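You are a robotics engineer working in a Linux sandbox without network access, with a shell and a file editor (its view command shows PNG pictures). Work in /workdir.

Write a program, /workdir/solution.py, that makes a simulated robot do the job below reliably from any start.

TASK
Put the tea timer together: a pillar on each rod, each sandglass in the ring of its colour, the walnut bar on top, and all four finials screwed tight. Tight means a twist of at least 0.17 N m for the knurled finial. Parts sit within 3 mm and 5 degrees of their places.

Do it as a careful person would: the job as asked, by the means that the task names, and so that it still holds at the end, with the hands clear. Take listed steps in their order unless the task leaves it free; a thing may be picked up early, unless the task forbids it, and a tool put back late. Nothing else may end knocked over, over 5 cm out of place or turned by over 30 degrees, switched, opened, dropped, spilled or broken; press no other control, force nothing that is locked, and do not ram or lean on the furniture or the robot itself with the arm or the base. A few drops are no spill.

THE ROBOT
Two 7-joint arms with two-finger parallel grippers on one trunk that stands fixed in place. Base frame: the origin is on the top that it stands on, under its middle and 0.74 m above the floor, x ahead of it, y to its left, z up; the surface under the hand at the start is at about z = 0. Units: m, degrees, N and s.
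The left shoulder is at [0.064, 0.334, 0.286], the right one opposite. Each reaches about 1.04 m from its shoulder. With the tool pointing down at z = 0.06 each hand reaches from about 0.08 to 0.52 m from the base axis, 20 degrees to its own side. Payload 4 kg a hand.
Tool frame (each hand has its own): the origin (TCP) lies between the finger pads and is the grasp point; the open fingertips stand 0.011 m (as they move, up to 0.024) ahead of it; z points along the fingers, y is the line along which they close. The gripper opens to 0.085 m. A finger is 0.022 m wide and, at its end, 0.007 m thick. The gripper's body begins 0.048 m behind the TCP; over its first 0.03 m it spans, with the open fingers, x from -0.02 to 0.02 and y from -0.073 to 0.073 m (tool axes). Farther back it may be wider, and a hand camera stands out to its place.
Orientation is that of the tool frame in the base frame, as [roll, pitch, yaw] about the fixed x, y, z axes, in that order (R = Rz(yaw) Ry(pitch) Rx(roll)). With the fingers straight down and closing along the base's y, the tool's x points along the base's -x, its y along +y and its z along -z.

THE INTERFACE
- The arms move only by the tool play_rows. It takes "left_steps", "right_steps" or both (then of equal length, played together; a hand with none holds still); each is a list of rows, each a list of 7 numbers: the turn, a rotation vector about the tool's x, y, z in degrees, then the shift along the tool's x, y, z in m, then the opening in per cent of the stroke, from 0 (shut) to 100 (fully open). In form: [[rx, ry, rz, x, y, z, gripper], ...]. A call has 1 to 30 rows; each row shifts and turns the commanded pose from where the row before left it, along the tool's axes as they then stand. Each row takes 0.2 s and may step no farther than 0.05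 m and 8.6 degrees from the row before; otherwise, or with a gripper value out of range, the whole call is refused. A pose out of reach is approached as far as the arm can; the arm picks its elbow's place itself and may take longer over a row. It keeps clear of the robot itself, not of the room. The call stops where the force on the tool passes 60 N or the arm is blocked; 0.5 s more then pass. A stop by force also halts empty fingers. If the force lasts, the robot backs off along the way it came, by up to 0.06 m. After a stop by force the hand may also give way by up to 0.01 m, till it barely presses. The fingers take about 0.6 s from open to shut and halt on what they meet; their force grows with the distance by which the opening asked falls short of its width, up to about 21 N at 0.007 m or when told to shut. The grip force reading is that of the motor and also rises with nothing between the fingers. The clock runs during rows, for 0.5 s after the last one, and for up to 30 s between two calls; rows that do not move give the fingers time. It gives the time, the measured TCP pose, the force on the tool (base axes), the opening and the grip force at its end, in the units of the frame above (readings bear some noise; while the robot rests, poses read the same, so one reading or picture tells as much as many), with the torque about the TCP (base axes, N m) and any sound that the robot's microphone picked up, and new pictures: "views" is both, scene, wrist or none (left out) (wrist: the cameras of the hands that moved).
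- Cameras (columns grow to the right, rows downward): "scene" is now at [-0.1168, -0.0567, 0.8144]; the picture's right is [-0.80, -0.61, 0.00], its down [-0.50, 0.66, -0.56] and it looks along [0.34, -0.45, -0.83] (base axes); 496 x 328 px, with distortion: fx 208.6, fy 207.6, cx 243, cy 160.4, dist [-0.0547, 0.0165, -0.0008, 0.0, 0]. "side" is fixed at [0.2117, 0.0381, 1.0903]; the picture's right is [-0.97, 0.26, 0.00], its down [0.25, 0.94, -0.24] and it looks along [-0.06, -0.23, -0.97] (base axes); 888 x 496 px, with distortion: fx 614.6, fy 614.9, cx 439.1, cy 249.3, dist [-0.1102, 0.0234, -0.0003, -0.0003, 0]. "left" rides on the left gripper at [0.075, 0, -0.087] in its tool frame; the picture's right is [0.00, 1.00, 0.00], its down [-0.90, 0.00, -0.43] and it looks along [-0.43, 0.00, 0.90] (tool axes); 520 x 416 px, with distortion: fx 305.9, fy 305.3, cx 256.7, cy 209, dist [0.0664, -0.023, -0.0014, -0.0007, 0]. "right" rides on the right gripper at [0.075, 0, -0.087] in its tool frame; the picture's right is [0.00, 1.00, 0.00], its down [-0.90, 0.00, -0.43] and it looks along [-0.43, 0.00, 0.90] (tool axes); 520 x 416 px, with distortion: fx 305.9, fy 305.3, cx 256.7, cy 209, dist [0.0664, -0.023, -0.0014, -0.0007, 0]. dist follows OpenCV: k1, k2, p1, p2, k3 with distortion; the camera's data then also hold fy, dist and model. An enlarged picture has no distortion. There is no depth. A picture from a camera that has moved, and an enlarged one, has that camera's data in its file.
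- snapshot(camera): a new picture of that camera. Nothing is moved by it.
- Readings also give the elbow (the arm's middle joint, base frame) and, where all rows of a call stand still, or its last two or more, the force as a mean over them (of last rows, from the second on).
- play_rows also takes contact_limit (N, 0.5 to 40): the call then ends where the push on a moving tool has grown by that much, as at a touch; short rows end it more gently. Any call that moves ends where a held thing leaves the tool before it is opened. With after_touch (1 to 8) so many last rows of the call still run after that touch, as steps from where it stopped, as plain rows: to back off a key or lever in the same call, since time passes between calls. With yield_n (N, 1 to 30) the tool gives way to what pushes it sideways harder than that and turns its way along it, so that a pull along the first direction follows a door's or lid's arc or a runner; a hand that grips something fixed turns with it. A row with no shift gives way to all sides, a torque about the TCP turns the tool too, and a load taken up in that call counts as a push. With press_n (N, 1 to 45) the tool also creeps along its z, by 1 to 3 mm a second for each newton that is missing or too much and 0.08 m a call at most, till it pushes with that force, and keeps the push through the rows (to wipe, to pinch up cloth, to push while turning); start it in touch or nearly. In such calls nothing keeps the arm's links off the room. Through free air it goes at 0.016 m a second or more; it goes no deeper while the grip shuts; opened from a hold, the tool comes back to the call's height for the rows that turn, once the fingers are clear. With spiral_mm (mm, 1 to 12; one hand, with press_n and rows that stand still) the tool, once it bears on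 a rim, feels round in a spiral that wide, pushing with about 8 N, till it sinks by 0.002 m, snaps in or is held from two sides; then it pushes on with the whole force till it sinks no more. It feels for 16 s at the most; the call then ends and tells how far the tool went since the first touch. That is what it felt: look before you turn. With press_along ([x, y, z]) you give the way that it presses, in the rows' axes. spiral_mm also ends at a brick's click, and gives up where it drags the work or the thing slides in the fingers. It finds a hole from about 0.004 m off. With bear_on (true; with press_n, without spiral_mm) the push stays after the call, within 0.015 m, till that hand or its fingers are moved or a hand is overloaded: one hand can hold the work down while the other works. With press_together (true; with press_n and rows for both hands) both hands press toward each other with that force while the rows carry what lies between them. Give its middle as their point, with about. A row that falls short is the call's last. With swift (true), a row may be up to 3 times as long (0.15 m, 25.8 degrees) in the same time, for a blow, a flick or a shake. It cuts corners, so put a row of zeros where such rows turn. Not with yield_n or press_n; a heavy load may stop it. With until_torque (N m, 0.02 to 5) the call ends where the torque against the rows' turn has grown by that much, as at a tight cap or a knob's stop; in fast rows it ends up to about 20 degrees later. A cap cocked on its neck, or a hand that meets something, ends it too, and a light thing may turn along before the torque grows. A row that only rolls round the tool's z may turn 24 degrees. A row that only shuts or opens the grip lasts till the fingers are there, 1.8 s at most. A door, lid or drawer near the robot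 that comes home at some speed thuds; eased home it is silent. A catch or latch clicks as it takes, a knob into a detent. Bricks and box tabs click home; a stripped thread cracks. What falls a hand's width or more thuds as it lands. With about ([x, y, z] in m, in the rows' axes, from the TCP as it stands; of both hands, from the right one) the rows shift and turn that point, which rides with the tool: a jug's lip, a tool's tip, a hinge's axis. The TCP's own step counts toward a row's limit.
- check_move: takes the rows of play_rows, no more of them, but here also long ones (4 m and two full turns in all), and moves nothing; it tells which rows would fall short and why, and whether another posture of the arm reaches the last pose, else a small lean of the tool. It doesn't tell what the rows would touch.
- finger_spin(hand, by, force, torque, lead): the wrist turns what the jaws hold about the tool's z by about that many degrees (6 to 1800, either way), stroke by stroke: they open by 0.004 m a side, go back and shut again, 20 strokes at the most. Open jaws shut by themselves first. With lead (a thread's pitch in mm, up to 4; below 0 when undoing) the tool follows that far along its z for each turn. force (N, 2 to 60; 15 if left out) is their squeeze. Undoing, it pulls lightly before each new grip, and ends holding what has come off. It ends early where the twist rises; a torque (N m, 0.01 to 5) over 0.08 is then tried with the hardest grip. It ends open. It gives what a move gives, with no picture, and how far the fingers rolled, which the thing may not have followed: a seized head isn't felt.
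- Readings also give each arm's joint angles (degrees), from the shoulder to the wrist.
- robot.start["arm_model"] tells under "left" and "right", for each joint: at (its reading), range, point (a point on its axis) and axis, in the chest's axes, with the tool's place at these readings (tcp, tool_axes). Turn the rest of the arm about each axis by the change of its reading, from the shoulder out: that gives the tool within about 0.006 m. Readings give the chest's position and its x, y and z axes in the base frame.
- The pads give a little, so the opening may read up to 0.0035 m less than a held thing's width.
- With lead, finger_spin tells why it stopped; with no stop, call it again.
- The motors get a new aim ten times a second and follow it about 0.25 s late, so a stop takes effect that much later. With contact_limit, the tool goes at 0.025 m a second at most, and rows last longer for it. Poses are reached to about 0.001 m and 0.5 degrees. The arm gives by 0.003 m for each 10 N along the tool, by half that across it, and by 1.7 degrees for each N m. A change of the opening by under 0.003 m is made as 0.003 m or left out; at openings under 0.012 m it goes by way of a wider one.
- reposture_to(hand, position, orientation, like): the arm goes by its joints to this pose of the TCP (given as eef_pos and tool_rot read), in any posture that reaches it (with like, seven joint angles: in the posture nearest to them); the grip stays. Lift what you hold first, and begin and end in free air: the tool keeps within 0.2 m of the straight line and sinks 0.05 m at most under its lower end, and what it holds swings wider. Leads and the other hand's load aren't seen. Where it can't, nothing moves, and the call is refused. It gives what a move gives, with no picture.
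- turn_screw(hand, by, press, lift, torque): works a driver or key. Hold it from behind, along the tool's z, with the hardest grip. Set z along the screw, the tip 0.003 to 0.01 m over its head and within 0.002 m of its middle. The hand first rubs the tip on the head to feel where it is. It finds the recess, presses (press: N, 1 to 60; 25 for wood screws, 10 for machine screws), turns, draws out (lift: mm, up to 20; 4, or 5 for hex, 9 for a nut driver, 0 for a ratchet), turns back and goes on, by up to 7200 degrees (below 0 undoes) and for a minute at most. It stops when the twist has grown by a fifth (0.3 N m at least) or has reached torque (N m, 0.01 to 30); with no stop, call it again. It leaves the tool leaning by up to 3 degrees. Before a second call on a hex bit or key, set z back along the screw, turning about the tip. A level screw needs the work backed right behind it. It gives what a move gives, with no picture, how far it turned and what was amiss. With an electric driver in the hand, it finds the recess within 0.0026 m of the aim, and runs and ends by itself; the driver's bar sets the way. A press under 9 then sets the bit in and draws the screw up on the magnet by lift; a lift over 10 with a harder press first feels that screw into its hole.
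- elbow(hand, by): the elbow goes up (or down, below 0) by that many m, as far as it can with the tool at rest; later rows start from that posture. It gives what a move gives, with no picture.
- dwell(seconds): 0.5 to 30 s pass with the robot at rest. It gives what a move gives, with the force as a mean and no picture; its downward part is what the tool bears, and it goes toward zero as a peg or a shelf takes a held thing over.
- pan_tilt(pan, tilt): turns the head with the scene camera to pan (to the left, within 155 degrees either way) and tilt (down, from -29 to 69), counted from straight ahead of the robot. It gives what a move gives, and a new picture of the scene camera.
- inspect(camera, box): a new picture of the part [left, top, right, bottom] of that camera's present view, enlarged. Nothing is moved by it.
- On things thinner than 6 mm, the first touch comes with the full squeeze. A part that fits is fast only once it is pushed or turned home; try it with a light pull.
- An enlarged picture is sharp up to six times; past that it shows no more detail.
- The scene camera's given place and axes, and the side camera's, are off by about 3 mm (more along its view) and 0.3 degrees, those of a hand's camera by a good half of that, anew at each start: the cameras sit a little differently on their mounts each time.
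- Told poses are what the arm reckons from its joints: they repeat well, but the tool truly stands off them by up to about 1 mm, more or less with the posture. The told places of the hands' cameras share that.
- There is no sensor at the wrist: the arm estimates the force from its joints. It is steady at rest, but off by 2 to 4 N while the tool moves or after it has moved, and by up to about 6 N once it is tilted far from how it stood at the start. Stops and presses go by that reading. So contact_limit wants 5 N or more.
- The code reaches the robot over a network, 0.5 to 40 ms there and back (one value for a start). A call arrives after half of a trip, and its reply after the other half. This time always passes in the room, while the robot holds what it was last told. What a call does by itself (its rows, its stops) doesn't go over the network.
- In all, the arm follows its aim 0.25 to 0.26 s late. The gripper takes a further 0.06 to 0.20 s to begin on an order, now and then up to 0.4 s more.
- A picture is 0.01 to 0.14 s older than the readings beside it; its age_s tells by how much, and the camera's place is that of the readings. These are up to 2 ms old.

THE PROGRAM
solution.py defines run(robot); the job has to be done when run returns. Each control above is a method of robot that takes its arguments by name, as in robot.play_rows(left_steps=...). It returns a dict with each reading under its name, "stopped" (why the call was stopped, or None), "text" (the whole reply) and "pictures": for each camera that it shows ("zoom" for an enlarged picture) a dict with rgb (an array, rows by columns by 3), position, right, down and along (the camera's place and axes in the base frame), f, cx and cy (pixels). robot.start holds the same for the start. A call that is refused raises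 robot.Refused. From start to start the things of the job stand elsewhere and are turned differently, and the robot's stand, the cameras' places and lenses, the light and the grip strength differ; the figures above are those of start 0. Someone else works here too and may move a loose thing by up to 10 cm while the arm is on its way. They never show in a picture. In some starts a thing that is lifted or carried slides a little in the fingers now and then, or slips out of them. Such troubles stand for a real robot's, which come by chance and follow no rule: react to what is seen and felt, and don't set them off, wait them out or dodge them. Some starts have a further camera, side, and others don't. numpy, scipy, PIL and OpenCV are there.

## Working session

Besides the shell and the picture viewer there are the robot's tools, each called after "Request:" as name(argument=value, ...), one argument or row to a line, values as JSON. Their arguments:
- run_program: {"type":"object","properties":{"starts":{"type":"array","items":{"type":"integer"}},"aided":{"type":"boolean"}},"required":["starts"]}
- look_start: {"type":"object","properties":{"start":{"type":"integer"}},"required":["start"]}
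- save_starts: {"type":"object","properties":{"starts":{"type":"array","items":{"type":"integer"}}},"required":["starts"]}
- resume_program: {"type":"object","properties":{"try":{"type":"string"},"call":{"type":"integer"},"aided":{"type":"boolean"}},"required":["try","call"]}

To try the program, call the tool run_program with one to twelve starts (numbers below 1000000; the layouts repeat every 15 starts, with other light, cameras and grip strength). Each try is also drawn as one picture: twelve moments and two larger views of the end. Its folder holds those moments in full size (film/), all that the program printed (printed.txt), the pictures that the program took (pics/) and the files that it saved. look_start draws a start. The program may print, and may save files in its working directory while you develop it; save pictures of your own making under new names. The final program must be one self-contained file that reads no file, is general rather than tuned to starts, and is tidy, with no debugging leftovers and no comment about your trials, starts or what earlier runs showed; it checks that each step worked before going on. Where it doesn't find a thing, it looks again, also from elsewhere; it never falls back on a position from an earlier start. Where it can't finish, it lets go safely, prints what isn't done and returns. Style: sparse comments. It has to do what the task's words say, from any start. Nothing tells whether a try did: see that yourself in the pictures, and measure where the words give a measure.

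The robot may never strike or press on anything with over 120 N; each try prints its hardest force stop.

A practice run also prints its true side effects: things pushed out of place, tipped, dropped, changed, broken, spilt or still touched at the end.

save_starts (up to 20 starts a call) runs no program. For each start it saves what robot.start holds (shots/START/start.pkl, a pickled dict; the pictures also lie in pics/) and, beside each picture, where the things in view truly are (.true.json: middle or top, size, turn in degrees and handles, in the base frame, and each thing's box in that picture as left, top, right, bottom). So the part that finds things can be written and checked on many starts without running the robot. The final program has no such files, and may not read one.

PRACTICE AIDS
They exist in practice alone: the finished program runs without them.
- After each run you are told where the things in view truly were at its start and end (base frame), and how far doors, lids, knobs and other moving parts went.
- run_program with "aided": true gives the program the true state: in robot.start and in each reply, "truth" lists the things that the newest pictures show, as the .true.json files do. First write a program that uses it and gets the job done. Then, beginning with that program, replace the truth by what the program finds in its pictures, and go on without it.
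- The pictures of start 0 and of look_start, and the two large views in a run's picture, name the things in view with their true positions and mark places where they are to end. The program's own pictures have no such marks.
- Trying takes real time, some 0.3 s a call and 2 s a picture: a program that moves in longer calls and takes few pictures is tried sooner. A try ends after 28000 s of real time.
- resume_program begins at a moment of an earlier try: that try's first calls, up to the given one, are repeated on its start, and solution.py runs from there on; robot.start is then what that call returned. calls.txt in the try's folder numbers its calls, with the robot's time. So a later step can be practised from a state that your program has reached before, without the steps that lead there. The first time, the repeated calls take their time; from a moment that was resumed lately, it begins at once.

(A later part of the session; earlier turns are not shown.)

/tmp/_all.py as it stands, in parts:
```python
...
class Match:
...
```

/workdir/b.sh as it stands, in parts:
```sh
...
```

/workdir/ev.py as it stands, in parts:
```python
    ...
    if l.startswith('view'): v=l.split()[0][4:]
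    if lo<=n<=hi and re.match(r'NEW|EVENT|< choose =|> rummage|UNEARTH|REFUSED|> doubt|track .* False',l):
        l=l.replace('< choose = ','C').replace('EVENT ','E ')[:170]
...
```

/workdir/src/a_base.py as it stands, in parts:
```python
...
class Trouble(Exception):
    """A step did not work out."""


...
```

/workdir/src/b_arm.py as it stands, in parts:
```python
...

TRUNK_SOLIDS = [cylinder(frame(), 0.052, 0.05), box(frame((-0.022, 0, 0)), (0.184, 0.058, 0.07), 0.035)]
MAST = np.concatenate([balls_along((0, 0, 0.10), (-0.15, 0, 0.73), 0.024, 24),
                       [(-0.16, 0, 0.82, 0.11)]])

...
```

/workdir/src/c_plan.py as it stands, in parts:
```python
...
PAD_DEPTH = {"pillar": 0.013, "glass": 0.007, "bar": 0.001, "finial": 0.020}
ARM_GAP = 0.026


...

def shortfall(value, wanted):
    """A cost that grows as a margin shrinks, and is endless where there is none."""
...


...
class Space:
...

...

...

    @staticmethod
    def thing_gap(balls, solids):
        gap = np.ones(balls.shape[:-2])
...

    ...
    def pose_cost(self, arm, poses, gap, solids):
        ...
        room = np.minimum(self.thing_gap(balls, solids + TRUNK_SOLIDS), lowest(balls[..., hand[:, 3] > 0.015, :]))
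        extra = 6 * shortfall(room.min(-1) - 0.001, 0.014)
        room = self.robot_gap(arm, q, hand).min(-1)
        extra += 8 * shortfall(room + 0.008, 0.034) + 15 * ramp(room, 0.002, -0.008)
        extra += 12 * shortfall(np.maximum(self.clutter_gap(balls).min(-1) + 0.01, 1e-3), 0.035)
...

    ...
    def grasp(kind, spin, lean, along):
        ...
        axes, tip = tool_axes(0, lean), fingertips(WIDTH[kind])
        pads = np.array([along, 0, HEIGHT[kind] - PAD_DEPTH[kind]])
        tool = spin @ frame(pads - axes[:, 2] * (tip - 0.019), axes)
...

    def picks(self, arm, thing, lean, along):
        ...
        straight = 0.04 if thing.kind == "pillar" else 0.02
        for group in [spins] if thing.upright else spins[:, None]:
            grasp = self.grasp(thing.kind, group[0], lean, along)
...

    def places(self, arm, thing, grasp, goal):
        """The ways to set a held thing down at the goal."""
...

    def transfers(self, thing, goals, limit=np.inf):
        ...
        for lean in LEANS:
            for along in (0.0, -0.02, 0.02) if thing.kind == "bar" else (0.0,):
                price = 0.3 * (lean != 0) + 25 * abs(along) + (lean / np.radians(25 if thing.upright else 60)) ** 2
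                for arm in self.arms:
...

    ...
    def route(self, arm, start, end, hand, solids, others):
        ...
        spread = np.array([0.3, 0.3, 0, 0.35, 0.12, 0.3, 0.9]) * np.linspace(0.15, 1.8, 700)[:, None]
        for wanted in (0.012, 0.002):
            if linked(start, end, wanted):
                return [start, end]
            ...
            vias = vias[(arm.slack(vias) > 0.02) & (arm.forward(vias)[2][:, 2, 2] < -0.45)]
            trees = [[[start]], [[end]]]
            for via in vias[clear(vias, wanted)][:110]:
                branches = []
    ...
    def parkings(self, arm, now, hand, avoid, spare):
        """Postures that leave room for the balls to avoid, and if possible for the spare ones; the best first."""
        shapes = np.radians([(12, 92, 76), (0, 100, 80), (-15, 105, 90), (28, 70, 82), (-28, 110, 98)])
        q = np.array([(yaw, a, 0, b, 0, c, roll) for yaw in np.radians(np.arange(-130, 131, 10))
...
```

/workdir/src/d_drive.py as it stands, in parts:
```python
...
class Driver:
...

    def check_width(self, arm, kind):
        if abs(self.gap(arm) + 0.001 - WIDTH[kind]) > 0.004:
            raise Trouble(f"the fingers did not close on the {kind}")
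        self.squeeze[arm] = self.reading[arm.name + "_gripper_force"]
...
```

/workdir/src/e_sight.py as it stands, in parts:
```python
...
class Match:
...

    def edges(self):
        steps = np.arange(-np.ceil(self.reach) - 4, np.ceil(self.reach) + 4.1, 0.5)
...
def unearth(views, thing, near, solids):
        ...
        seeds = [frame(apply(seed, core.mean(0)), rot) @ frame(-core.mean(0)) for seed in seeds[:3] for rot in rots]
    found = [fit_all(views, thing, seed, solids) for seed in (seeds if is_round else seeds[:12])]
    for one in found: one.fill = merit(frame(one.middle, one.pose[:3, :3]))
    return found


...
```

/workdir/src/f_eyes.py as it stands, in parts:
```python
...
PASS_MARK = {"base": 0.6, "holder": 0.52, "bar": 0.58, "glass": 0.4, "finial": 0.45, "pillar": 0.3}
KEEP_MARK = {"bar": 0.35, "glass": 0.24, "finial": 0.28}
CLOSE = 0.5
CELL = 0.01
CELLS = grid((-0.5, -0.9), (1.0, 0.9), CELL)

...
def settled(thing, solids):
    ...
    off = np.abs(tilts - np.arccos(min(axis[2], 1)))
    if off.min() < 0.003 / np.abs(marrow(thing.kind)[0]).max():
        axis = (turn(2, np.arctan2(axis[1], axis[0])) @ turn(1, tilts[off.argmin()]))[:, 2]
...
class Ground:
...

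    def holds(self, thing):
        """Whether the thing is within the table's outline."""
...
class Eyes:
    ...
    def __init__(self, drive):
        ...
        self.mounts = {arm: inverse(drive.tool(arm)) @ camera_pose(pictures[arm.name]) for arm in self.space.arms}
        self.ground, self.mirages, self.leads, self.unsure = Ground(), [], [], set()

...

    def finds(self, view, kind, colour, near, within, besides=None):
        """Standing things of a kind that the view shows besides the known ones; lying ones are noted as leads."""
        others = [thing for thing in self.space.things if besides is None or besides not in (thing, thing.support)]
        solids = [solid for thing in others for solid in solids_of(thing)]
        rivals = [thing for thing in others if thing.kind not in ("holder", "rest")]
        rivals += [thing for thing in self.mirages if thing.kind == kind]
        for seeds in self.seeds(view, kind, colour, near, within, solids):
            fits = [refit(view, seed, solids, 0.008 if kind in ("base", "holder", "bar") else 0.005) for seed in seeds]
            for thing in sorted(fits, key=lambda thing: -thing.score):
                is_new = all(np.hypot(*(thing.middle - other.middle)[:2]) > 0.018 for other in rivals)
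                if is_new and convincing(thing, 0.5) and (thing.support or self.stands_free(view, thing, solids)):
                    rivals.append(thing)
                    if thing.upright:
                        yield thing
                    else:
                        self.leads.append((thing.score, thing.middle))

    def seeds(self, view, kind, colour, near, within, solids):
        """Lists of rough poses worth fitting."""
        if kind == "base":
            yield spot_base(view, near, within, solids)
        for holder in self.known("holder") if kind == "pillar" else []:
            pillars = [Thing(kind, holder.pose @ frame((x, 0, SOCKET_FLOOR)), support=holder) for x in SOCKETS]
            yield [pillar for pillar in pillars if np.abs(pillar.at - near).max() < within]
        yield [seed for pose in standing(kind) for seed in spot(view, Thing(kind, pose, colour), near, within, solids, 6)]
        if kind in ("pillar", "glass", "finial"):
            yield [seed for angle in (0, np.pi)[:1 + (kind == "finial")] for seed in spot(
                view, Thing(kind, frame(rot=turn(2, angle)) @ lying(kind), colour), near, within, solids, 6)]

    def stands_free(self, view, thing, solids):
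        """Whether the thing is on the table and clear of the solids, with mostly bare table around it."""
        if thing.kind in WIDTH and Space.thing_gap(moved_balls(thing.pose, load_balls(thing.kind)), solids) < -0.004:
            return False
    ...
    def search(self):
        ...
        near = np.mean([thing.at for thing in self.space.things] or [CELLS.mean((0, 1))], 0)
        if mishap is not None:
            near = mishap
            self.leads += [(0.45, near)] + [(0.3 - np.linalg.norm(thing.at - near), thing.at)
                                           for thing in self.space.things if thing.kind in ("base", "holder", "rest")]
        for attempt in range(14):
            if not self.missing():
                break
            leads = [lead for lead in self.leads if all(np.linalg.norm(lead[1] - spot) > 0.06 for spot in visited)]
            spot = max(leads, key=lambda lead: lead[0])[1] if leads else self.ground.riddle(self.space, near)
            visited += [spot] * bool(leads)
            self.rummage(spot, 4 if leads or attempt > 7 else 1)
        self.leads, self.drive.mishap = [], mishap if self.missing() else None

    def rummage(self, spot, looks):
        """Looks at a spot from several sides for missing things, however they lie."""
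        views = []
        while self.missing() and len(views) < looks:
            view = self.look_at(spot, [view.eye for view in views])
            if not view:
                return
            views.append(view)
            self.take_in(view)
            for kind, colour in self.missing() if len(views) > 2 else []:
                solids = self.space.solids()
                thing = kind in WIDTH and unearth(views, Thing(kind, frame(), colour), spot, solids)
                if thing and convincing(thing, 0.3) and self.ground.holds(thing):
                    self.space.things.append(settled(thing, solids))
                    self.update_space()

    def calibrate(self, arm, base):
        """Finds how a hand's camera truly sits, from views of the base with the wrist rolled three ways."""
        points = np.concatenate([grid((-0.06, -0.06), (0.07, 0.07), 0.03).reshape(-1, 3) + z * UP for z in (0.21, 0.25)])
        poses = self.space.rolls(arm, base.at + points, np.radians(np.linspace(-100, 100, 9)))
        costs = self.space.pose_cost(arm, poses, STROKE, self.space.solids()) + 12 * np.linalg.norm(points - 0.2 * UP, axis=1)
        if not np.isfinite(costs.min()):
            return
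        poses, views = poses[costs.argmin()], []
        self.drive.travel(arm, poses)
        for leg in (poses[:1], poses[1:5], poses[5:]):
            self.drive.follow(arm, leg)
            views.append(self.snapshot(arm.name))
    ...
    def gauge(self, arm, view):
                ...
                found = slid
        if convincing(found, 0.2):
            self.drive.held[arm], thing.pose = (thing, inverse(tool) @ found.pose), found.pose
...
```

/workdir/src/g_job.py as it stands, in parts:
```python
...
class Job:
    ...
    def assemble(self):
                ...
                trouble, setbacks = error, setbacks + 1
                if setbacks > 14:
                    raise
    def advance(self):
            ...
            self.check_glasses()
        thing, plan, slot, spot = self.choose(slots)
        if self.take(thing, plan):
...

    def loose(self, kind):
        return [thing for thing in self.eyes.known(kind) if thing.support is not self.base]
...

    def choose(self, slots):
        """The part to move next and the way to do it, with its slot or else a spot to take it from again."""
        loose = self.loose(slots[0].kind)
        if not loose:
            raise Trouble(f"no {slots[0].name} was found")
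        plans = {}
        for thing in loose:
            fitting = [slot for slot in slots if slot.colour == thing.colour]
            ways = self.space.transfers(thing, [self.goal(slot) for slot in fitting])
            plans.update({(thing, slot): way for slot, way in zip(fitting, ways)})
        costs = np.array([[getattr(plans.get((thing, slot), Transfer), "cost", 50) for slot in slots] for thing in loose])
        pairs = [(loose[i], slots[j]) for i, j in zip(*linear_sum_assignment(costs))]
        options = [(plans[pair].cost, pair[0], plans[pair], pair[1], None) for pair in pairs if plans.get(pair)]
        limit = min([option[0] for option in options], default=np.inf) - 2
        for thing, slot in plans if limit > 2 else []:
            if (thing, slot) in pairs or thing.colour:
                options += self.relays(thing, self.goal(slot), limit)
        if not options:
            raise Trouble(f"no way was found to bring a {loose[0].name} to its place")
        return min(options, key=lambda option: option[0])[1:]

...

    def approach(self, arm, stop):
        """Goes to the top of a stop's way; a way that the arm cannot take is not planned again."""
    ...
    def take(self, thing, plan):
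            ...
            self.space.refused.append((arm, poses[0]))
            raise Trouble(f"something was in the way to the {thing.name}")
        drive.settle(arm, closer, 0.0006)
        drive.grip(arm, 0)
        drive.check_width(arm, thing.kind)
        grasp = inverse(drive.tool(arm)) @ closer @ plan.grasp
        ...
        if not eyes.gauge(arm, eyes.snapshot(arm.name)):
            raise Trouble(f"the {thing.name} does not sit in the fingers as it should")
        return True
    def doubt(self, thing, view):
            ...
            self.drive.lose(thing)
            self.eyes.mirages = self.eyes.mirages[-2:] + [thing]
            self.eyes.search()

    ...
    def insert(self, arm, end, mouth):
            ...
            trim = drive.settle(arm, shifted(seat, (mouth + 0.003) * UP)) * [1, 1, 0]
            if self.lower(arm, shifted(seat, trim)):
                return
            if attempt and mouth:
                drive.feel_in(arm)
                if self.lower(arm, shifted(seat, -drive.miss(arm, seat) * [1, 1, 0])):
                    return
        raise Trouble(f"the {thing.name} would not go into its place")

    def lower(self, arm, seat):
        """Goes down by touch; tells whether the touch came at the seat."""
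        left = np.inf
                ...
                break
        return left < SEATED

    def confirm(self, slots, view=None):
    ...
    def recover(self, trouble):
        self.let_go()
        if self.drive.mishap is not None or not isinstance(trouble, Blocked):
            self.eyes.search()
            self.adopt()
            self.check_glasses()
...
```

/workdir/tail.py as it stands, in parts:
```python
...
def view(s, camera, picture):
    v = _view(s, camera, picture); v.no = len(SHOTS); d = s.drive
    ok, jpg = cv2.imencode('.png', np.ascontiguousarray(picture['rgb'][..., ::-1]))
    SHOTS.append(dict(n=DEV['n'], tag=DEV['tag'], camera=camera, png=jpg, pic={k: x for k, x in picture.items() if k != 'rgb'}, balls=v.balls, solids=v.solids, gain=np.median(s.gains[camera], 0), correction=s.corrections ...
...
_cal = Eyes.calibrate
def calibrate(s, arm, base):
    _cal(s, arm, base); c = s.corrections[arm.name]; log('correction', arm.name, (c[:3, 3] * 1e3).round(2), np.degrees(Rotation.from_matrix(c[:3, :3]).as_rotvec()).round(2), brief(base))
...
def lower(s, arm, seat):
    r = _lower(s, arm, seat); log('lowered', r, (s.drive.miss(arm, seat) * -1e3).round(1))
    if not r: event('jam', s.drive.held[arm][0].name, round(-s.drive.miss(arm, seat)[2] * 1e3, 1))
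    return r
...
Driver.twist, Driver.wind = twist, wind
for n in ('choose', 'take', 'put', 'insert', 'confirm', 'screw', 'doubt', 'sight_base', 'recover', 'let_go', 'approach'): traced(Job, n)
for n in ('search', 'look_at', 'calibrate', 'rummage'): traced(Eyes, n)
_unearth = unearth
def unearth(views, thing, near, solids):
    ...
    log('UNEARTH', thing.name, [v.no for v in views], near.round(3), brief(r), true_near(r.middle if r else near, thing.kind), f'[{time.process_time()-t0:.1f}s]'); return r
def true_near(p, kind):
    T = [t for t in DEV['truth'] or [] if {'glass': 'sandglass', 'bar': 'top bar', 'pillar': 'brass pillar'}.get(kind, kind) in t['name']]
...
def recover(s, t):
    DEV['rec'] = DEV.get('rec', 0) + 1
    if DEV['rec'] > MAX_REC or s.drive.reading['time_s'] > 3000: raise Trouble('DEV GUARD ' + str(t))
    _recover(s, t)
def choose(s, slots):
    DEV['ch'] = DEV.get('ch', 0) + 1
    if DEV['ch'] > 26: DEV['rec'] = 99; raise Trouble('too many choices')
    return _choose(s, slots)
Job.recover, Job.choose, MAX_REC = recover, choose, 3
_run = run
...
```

```bash
cd /workdir && python3 - <<'EOF'
from ed import *
# ---- sight
sub('e','''    found = [fit_all(views, thing, seed, solids) for seed in (seeds if is_round else seeds[:12])]
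    for one in found: one.fill = merit(frame(one.middle, one.pose[:3, :3]))
    return found
''','''    return [fit_all(views, thing, seed, solids) for seed in (seeds if is_round else seeds[:12])]
''')
sub('f','if off.min() < 0.003 / np.abs','if off.min() < 0.004 / np.abs')
sub('f','''KEEP_MARK = {"bar": 0.35, "glass": 0.24, "finial": 0.28}
CLOSE = 0.5
''','''KEEP_MARK = {"bar": 0.35, "glass": 0.24, "finial": 0.28}
HELD_MARK = {"bar": 0.45, "glass": 0.24, "finial": 0.36, "pillar": 0.2}
FALLEN_MARK, CLOSE = 0.4, 0.5
''')
span('f','    def holds(self, thing):','    def edges(self):','''    def holds(self, thing, margin=-0.02):
        """Whether the thing is that far within the table's outline."""
        cell = (thing.middle - CELLS[0, 0])[:2] / CELL
        return cv2.pointPolygonTest(self.outline(), cell.tolist(), True) * CELL > margin

''')
sub('f','self.ground, self.mirages, self.leads, self.unsure = Ground(), [], [], set()','self.ground, self.leads, self.unsure = Ground(), [], set()')
span('f','    def finds(self, view','    def seeds(self','''    def finds(self, view, kind, colour, near, within, besides=None):
        """Things of a kind that the view shows besides the known ones; doubtful ones are noted as leads."""
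        others = [thing for thing in self.space.things if besides is None or besides not in (thing, thing.support)]
        solids = [solid for thing in others for solid in solids_of(thing)]
        rivals = [thing for thing in others if thing.kind not in ("holder", "rest")]
        for seeds in self.seeds(view, kind, colour, near, within, solids):
            fits = [refit(view, seed, solids, 0.008 if kind in ("base", "holder", "bar") else 0.005) for seed in seeds]
            for thing in sorted(fits, key=lambda thing: -thing.score):
                is_new = all(np.hypot(*(thing.middle - other.middle)[:2]) > 0.018 for other in rivals)
                if is_new and convincing(thing, 0.5) and (thing.support or self.stands_free(view, thing, solids)):
                    rivals.append(thing)
                    if self.is_plain(view, thing):
                        yield thing
                    elif self.ground.holds(thing, 0.015):
                        self.leads.append((thing.score, thing.middle))

    def is_plain(self, view, thing):
        """Whether one view is enough to be sure of a find; a part that may have fallen takes several."""
        if thing.kind in WIDTH and self.drive.mishap is not None:
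            return thing.support and np.linalg.norm(thing.middle - view.eye) < CLOSE
        return thing.upright and (thing.support or thing.kind != "pillar")

''')
span('f','''        if kind in ("pillar", "glass", "finial"):
            yield [seed for angle''','    def stands_free','''        if kind in ("pillar", "glass", "finial"):
            yield spot(view, Thing(kind, lying(kind), colour), near, within, solids, 6)

''')
span('f','''        if mishap is not None:
            near = mishap''','    def calibrate','''        if mishap is not None:
            near = mishap
            self.leads += [(0.42, near)] + [(0.33, thing.at) for thing in self.space.things if thing.kind not in WIDTH]
        for attempt in range(14):
            if not self.missing():
                break
            leads = [(score - 0.7 * np.linalg.norm(spot - near), spot) for score, spot in self.leads
                     if all(np.linalg.norm(spot - other) > 0.06 for other in visited)]
            spot = max(leads, key=lambda lead: lead[0])[1] if leads else self.ground.riddle(self.space, near)
            visited += [spot] * bool(leads)
            self.rummage(spot, 4 if leads or attempt > 7 else 1)
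        self.leads, self.drive.mishap = [], mishap if self.missing() else None

    def rummage(self, spot, looks):
        """Looks at a spot from several sides for missing things, however they lie."""
        views = []
        while self.missing() and len(views) < looks:
            view = self.look_at(spot, [view.eye for view in views])
            if view:
                views.append(view)
                self.take_in(view)
            if len(views) > 2 if view else len(views) == 2:
                for kind, colour in self.missing():
                    self.piece_together(views, Thing(kind, frame(), colour), spot)
            if not view:
                return

    def piece_together(self, views, wanted, spot):
        """Adds the wanted part if the views agree on it, and it rests on something and is not a known one."""
        solids = self.space.solids()
        twins = [solid for thing in self.known(wanted.kind) for solid in solids_of(thing)]
        found = unearth(views, wanted, spot, solids) if wanted.kind in WIDTH else []
        for thing in sorted(found, key=lambda thing: -thing.score):
            thing = thing.score > FALLEN_MARK + 0.1 * (thing.kind == "bar") and thing.seen > 0.3 and settled(thing, solids)
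            if thing and self.ground.holds(thing) and Space.thing_gap(balls_of(thing), twins) > -0.004:
                self.space.things.append(thing)
                self.update_space()
                return

''')
sub('f','Space.thing_gap(moved_balls(thing.pose, load_balls(thing.kind)), solids) < -0.004','Space.thing_gap(balls_of(thing), solids) < -0.004')
span('f','        if convincing(found, 0.2):',None,'''        is_held = found.seen > 0.2 and found.score > HELD_MARK[thing.kind]
        if is_held:
            self.drive.held[arm], thing.pose = (thing, inverse(tool) @ found.pose), found.pose
        return is_held
''')
sub('b','''

TRUNK_SOLIDS =''','''

def balls_of(thing):
    return moved_balls(thing.pose, load_balls(thing.kind))


TRUNK_SOLIDS =''')
# ---- planning
sub('c','''ARM_GAP = 0.026
''','''TUCKS = np.radians([(0, 100, 80), (-15, 105, 90), (12, 92, 76), (28, 70, 82), (-28, 110, 98)])
ARM_GAP = 0.026
''')
sub('c','''def shortfall(''','''def grips(thing):
    """The points at which the thing can be gripped, from the usual one."""
    if thing.kind == "bar":
        return np.outer([0, -0.02, 0.02], [1, 0, 0])
    lower = {"pillar": [-0.03], "glass": [CAP - HEIGHT["glass"]]}.get(thing.kind, [])
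    return np.outer([0] + lower * (not thing.upright), UP)


def tucked(yaws_and_rolls):
    """Postures with the hand drawn up near the shoulder."""
    return np.array([(yaw, a, 0, b, 0, c, roll) for a, b, c in TUCKS for yaw, roll in yaws_and_rolls])


def shortfall(''')
sub('c','''        extra = 6 * shortfall(room.min(-1) - 0.001, 0.014)
''','''        extra = 6 * shortfall(np.where(lowest(balls) > 0.0008, room, 0).min(-1) - 0.001, 0.014)
''')
sub('c','pads = np.array([along, 0, HEIGHT[kind] - PAD_DEPTH[kind]])','pads = along + (HEIGHT[kind] - PAD_DEPTH[kind]) * UP')
span('c','        for group in [spins] if thing.upright','    def places','''        palm = np.array([ball for ball in hand_balls(WIDTH[thing.kind]) if ball[3] > 0.015])
        for group in [spins] if thing.upright else spins[:, None]:
            grasp = self.grasp(thing.kind, group[0], lean, along)
            if ball_distance(moved_balls(grasp, load_balls(thing.kind)), palm) > 0.003:
                for stop in self.stops(arm, thing.kind, group @ inverse(grasp), grasp, solids, straight)[:1]:
                    yield grasp, stop

''')
sub('c','''            for along in (0.0, -0.02, 0.02) if thing.kind == "bar" else (0.0,):
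                price = 0.3 * (lean != 0) + 25 * abs(along) +''','''            for along in grips(thing):
                price = 0.3 * (lean != 0) + 25 * np.abs(along).sum() +''')
sub('c','''    @staticmethod
    def rolls(''','''    def shoves(self, thing):
        """Ways to push a thing aside with the shut fingers: the arm, the hand's poses and the thing's shift."""
        balls, solids = balls_of(thing), self.solids([thing])
        axis, leans = thing.pose[:3, 2 * (thing.kind != "bar")], np.radians([0, -20, 20, -40, 40])
        for angle in np.arctan2(axis[1], axis[0]) + YAWS[::6 if thing.kind == "finial" else 12]:
            way, side = turn(2, angle).T[:2]
            reach = extent(balls, -way[:2, None])[0] + thing.middle @ way + 0.014
            tips = thing.middle * [1, 1, 0] - reach * way + np.outer([0, -0.007, 0.007], side) + max(lowest(balls), 0) * UP
            axes = np.concatenate([tool_axes(angle + across, leans) for across in (-np.pi / 2, np.pi / 2)])
            clear = (0.002 + 0.011 * np.abs(axes[:, 2, :1])) * UP - fingertips(0) * axes[..., 2]
            tools = frame(tips[:, None] + clear, axes).reshape(-1, 1, 4, 4)
            for length in (0.025, 0.05, 0.1):
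                gaps = self.thing_gap(balls + np.linspace(0, length * np.r_[way, 0], 9)[:, None], solids + TRUNK_SOLIDS)
                if gaps.min() < min(gaps[0], 0) - 0.003:
                    break
                poses = shifted(tools, [CARRY_LEVEL * UP, 0.08 * UP, *np.linspace(0, (length + 0.007) * way, 3)])
                for arm in self.arms:
                    costs = self.pose_cost(arm, poses, 0.0, solids) + 20 * length - 3 * tools[:, 0, 2, 2].clip(-1, 0) * -1
                    if np.isfinite(costs.min()):
                        yield arm, Stop(poses[costs.argmin()], costs.min()), length * way

    @staticmethod
    def rolls(''')
sub('c',' + 20 * length - 3 * tools[:, 0, 2, 2].clip(-1, 0) * -1',' + 20 * length + 4 * tools[:, 0, 2, 0] ** 2')
sub('c','''            trees = [[[start]], [[end]]]
            for via in vias[clear(vias, wanted)][:110]:''','''            vias, trees = vias[clear(vias, wanted)], [[[start]], [[end]]]
            for via in [*vias[:25], *hubs[clear(hubs, wanted)], *vias[25:110]]:''')
sub('c','''        for wanted in (0.012, 0.002):
            if linked''','''        hubs = tucked(np.linspace(start, end, 3)[:, [0, 6]])
        for wanted in (0.012, 0.002):
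            if linked''')
span('c','        shapes = np.radians([(12, 92, 76)','        room = self.robot_gap(arm, q, hand)\n        q, room','''        q = tucked([(yaw, roll) for yaw in np.radians(np.arange(-130, 131, 10)) for roll in (np.clip(now[6], -2.3, 2.3), 0)])
''')
# ---- job
sub('a','''    """A step did not work out."""
''','''    """A step did not work out; the suspect is a part that may not be as it was taken to be."""

    def __init__(self, text, suspect=None):
        super().__init__(text)
        self.suspect = suspect
''')
span('g','''        thing, plan, slot, spot = self.choose(slots)''','    def loose(self','''        loose = self.loose(slots[0].kind)
        if not loose:
            raise Trouble(f"no {slots[0].name} was found")
        fallen = [thing for thing in loose if not thing.upright][:1]
        choice = self.choose(fallen or loose, slots)
        if not choice:
            self.shove((fallen or loose)[0])
            choice = fallen and self.choose(loose, slots)
        if not choice:
            raise Trouble(f"no way was found to bring a {loose[0].name} to its place")
        thing, plan, slot, spot = choice
        if self.take(thing, plan):
            self.put(plan.arm, slot, spot)
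            self.space.refused.clear()
        return True

''')
span('g','    def choose(self, slots):','        plans = {}','''    def choose(self, loose, slots):
        """The part to move next and the way to do it, with its slot or else a spot to take it from again; or None."""
''')
span('g','''        if not options:
            raise Trouble(f"no way was found to bring a {loose[0].name} to its place")
        return min''','    def approach','''        return min(options, key=lambda option: option[0])[1:] if options else None

    def relays(self, thing, goal, limit):
        """The ways to bring a thing to a bare spot from which it can go to the goal, or where it is more upright."""
        spots = self.eyes.ground.clearings(self.space, thing, (thing.at + goal[:3, 3]) / 2, 20)
        options = []
        for spot, first in zip(spots, self.space.transfers(thing, spots, limit)):
            if first and first.cost < limit:
                second = self.space.transfers(replace(thing, pose=spot), [goal], limit - first.cost)[0]
                onward = second.cost if second else 12 if spot[2, 2] > thing.pose[2, 2] + 0.3 else 30
                if first.cost + onward < limit and (second or not thing.upright):
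                    limit = first.cost + onward
                    options.append((limit + 2, thing, first, None, spot))
        return options

    def shove(self, thing):
        """Pushes a fallen part that is too hemmed in to be gripped to where it has room, if there is a way."""
        drive, pose, options = self.drive, thing.pose, []
        for arm, stop, way in list(self.space.shoves(thing)) if lowest(balls_of(thing)) + 0.04 > thing.middle[2] else []:
            thing.pose = shifted(pose, way)
            if self.eyes.ground.holds(thing, 0.04):
                regrip = self.space.transfers(thing, [thing.pose], 20)[0]
                options.append((stop.cost + (regrip.cost if regrip else 20), arm, stop, way))
        thing.pose = pose
        if options:
            _, arm, stop, way = min(options, key=lambda option: option[0])
            drive.grip(arm, 0)
            self.approach(arm, stop)
            drive.glide(arm, stop.poses[1:3])
            drive.follow(arm, stop.poses[3:], 0.005, touch=9)
            drive.follow(arm, [shifted(drive.aim[arm], -0.005 * unit(way))])
            thing.pose = shifted(pose, way)
            raise Trouble(f"the {thing.name} lay too hemmed in to be gripped", thing)

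''')
sub('g','raise Trouble(f"something was in the way to the {thing.name}")','raise Trouble(f"something was in the way to the {thing.name}", thing)')
sub('g','raise Trouble(f"the {thing.name} does not sit in the fingers as it should")','raise Trouble(f"the {thing.name} does not sit in the fingers as it should", thing)')
sub('g','raise Trouble(f"the {thing.name} would not go into its place")','raise Trouble(f"the {thing.name} would not go into its place", thing)')
sub('g','drive.check_width(arm, thing.kind)','drive.check_width(arm, thing.kind, thing)')
sub('d','''    def check_width(self, arm, kind):
        if abs(self.gap(arm) + 0.001 - WIDTH[kind]) > 0.004:
            raise Trouble(f"the fingers did not close on the {kind}")''','''    def check_width(self, arm, kind, suspect=None):
        if abs(self.gap(arm) + 0.001 - WIDTH[kind]) > 0.004:
            raise Trouble(f"the fingers did not close on the {kind}", suspect)''')
sub('g','''            self.eyes.mirages = self.eyes.mirages[-2:] + [thing]
''','')
sub('g','''        self.let_go()
        if self.drive.mishap is not None or''','''        self.let_go()
        if trouble.suspect in self.space.things and not self.drive.held:
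            self.drive.lose(trouble.suspect)
        if self.drive.mishap is not None or''')
sub('g','if setbacks > 14:','if setbacks > 20:')
# ---- dev tail
sub('tail.py',"ok, jpg = cv2.imencode('.png', np.ascontiguousarray(picture['rgb'][..., ::-1]))","ok, jpg = cv2.imencode('.jpg', np.ascontiguousarray(picture['rgb'][..., ::-1]), [cv2.IMWRITE_JPEG_QUALITY, 94, cv2.IMWRITE_JPEG_SAMPLING_FACTOR, cv2.IMWRITE_JPEG_SAMPLING_FACTOR_444])")
span('tail.py','_unearth = unearth','def true_near','''_unearth, _piece = unearth, Eyes.piece_together
def unearth(*a):
    DEV['un'] = _unearth(*a); return DEV['un']
def piece_together(s, views, thing, near):
    t0 = time.process_time(); n = len(s.space.things); DEV['un'] = []; _piece(s, views, thing, near)
    r = s.space.things[-1] if len(s.space.things) > n else max(DEV['un'], key=lambda t: t.score, default=None)
    log('UNEARTH', thing.name, [v.no for v in views], near.round(3), 'YES' if len(s.space.things) > n else 'no', r and f"sc {r.score:.2f} tilt {np.degrees(np.arccos(r.pose[2,2].clip(-1,1))):.0f}", true_near(r.middle if r else near, thing.kind))
Eyes.piece_together = piece_together
''')
sub('tail.py','''def choose(s, slots):
    DEV['ch'] = DEV.get('ch', 0) + 1
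    if DEV['ch'] > 26: DEV['rec'] = 99; raise Trouble('too many choices')
    return _choose(s, slots)
Job.recover, Job.choose, MAX_REC = recover, choose, 3''','''def choose(s, loose, slots):
    DEV['ch'] = DEV.get('ch', 0) + 1
    if DEV['ch'] > MAX_CH: raise KeyError('DEV GUARD too many choices')
    return _choose(s, loose, slots)
Job.recover, Job.choose, MAX_REC, MAX_CH = recover, choose, 8, 36''')
sub('tail.py',"s.drive.reading['time_s'] > 3000: raise Trouble('DEV GUARD ' + str(t))","s.drive.reading['time_s'] > 3600: raise KeyError('DEV GUARD ' + str(t))")
sub('tail.py',"'let_go', 'approach')","'let_go', 'approach', 'shove')")
sub('ev.py','> rummage|','> rummage|> shove|')
EOF
./b.sh dev && cat fake.py | head -50
```

```text
2194 solution.py
# crude offline smoke test: a robot that only serves the start's pictures and follows rows exactly
import sys,pickle,os
os.makedirs('/tmp/fk',exist_ok=True); os.chdir('/tmp/fk')
exec(compile(open('/workdir/solution.py').read(),'/workdir/solution.py','exec'))
st=pickle.load(open(f'/workdir/shots/{sys.argv[1]}/start.pkl','rb'))
class R:
    start=st
    class Refused(Exception): pass
    def snapshot(s,camera): return dict(text='',pictures={camera:st['pictures'][camera]})
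    def inspect(s,camera,box):
        p=st['pictures'][camera]; K=np.array([[p['f'],0,p['cx']],[0,p['fy'],p['cy']],[0,0,1]]); z=496/(box[2]-box[0])
        N=np.array([[p['f']*z,0,(p['cx']-box[0])*z],[0,p['f']*z,(p['cy']-box[1])*z],[0,0,1]])
        m=cv2.initUndistortRectifyMap(K,np.array(p['dist']),None,N,(496,328),cv2.CV_32FC1)
        q={k:v for k,v in p.items() if k not in('fy','dist')}; q.update(rgb=cv2.remap(p['rgb'],*m,cv2.INTER_CUBIC),f=N[0,0],cx=N[0,2],cy=N[1,2]); return dict(text='',pictures={'zoom':q})
    def __getattr__(s,n):
        def f(**a): raise SystemExit(n)
        return f
run(R())
```

```bash
cd /workdir && python3 - <<'EOF'
from ed import *
sub('g','''        for arm, stop, way in list(self.space.shoves(thing)) if lowest(balls_of(thing)) + 0.04 > thing.middle[2] else []:
''','''        would_topple = thing.upright and thing.kind in ("pillar", "glass")
        for arm, stop, way in [] if would_topple else list(self.space.shoves(thing)):
''')
sub('g','''            if self.lower(arm, shifted(seat, trim)):
                return
            if attempt and mouth:
                drive.feel_in(arm)
                if self.lower(arm, shifted(seat, -drive.miss(arm, seat) * [1, 1, 0])):''','''            if self.lower(arm, shifted(seat, trim)) < (SEATED if mouth else 0.004 * (1 + attempt)):
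                return
            if attempt and mouth:
                drive.feel_in(arm)
                if self.lower(arm, shifted(seat, -drive.miss(arm, seat) * [1, 1, 0])) < SEATED:''')
sub('g','"""Goes down by touch; tells whether the touch came at the seat."""','"""Goes down by touch; returns how far above the seat it ended."""')
sub('g','''                break
        return left < SEATED''','''                break
        return left''')
sub('tail.py',"    if not r: event('jam'","    if r > SEATED: event('jam'")
EOF
cat > t21.py <<'EOF'
from dv import *
S=load('019_start22'); sp,g=rebuild('019_start22',62,S); L,R=sp.arms
a=np.radians([141.2,-1.4,-9.7,128.7,24.7,45.2,102.8])*L.signs; b=np.array([-1.2115,0.2881,0,1.7558,0,1.0976,-0.0334]); o=np.concatenate(R.body(np.radians([-50.0,-15.1,0.3,105.1,0.0,89.9,1.0])*R.signs,hand_balls(.03)))
for x,y in ((a,b),(b,a)):
    t0=time.time(); r=sp.route(L,x,y,hand_balls(.028),sp.solids(),o); print(r and np.degrees(r).round(0),time.time()-t0)
EOF
python3 t21.py
cat > t22.py <<'EOF'
from dv import *
# feasibility of fallen parts: t22.py run kind n
run,kind,N=sys.argv[1],sys.argv[2],int(sys.argv[3]); S=load(run); i=[k for k,x in enumerate(S) if x['tag']=='take'][0]
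sp,g=rebuild(run,i,S); del S; base=[t for t in sp.things if t.kind=='base'][0]; rng=np.random.default_rng(1)
J=Job.__new__(Job); J.space=sp; J.base=base; J.eyes=Eyes.__new__(Eyes); J.eyes.ground=g; J.eyes.space=sp
slots=[Slot("pillar","",(x,0,SLAB[2]),1) for x in RODS]+[Slot("glass",h,(x,0,.018),1) for h,x in RINGS.items()]+[Slot("bar","",(0,0,BAR_SEAT),1)]+[Slot("finial","",(x,0,THREAD_START),1) for x in RODS]
orig=[(t,t.pose) for t in sp.things]; known=sp.known; out=[]
class D:
    def grip(s,*a): raise KeyError
J.drive=D()
for n in range(N):
    for t,p in orig: t.pose=p
    free=[t for t,_ in orig]; mine=[s for s in slots if s.kind==kind]; last=mine[rng.integers(len(mine))]
    for s in slots[:slots.index(mine[-1])+1]:
        t=[t for t in free if (t.kind,t.colour)==(s.kind,s.colour)][0]; free.remove(t)
        if s is last: me=t
        else: t.pose=J.goal(s)
    sol=sp.solids([me])+TRUNK_SOLIDS+[cylinder(frame(a.shoulder*[1,1,0]),.048,.3) for a in sp.arms]; home=me.at
    while True:
        p=(home+rng.uniform()*(J.goal(last)[:3,3]-home)+rng.normal(size=3)*.04)*[1,1,0]
        tilt=rng.choice(TILTS[kind][1:] if kind!='bar' else [0]); me.pose=frame(p+(WIDTH[kind]/2 if tilt else .0065)*UP-.002*(tilt>2)*UP,turn(2,rng.uniform(0,6.3))@turn(1,tilt))@frame(-HEIGHT[kind]/2*UP)
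        if sp.thing_gap(balls_of(me),sol)>0 and g.holds(me,.02): break
    way=me.pose[:3,1]*.001; touch=''
    for _ in range(int(rng.uniform(0,120))*(tilt>0)):
        me.pose=shifted(me.pose,way)
        if not g.holds(me,.02): break
        if sp.thing_gap(balls_of(me),sol)<0.0005: touch='T'; break
    sp.known=known; sp.fence(sp.things,g.edges()); t0=time.time(); c=J.choose([me],[last])
    if c: r=('direct' if c[2] else 'relay%d'%np.degrees(np.arccos(c[3][2,2].round(3))))+f'{c[1].cost:5.1f}'
    else:
        pose=me.pose; O=[]
        for arm,stop,way in list(sp.shoves(me)):
            me.pose=shifted(pose,way)
            if g.holds(me,.04): q=sp.transfers(me,[me.pose],20)[0]; O.append((stop.cost+(q.cost if q else 20),bool(q),np.linalg.norm(way)))
        me.pose=pose; r=('SHOVE %.0f %s %.2f'%min(O) if O else 'NONE')+str(me.middle[:2].round(2))
    out.append(f'{touch}{r} {time.time()-t0:.0f}s')
print(run,kind,' | '.join(out))
EOF
(timeout 550 python3 t22.py 018_start1 glass 14 & timeout 550 python3 t22.py 018_start2 pillar 14; wait)
```

```text
None 1.061408519744873
[[ -69.   17.    0.  101.    0.   63.   -2.]
 [ -96.   -7.   -4.  121.    6.   78.   59.]
 [-143.   -9.   -9.  126.   28.   52.  103.]
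 [-141.   -1.  -10.  129.   25.   45.  103.]] 0.9084343910217285
018_start2 pillar direct  1.8 0s | direct  2.1 1s | direct  2.1 1s | TSHOVE 10 True 0.03[ 0.22 -0.2 ] 2s | Trelay0  1.3 5s | SHOVE 25 False 0.03[ 0.12 -0.22] 2s | Tdirect  4.0 1s | direct  2.6 0s | direct  2.1 0s | Trelay90  2.9 6s | direct  2.2 0s | TNONE[ 0.22 -0.1 ] 1s | TSHOVE 9 True 0.03[ 0.17 -0.2 ] 4s | Tdirect  2.0 0s
018_start1 glass NONE[0.06 0.07] 1s | Trelay90  4.0 4s | relay90  4.7 8s | relay0  1.6 3s | Trelay90  4.9 4s | TSHOVE 22 False 0.03[0.13 0.38] 1s | relay90  6.9 6s | Trelay0  4.9 2s | SHOVE 22 False 0.03[0.14 0.37] 2s | Trelay90  3.6 4s | relay0  1.5 4s | relay90 12.9 5s | TSHOVE 22 False 0.03[0.14 0.36] 2s | relay90 22.5 3s
```

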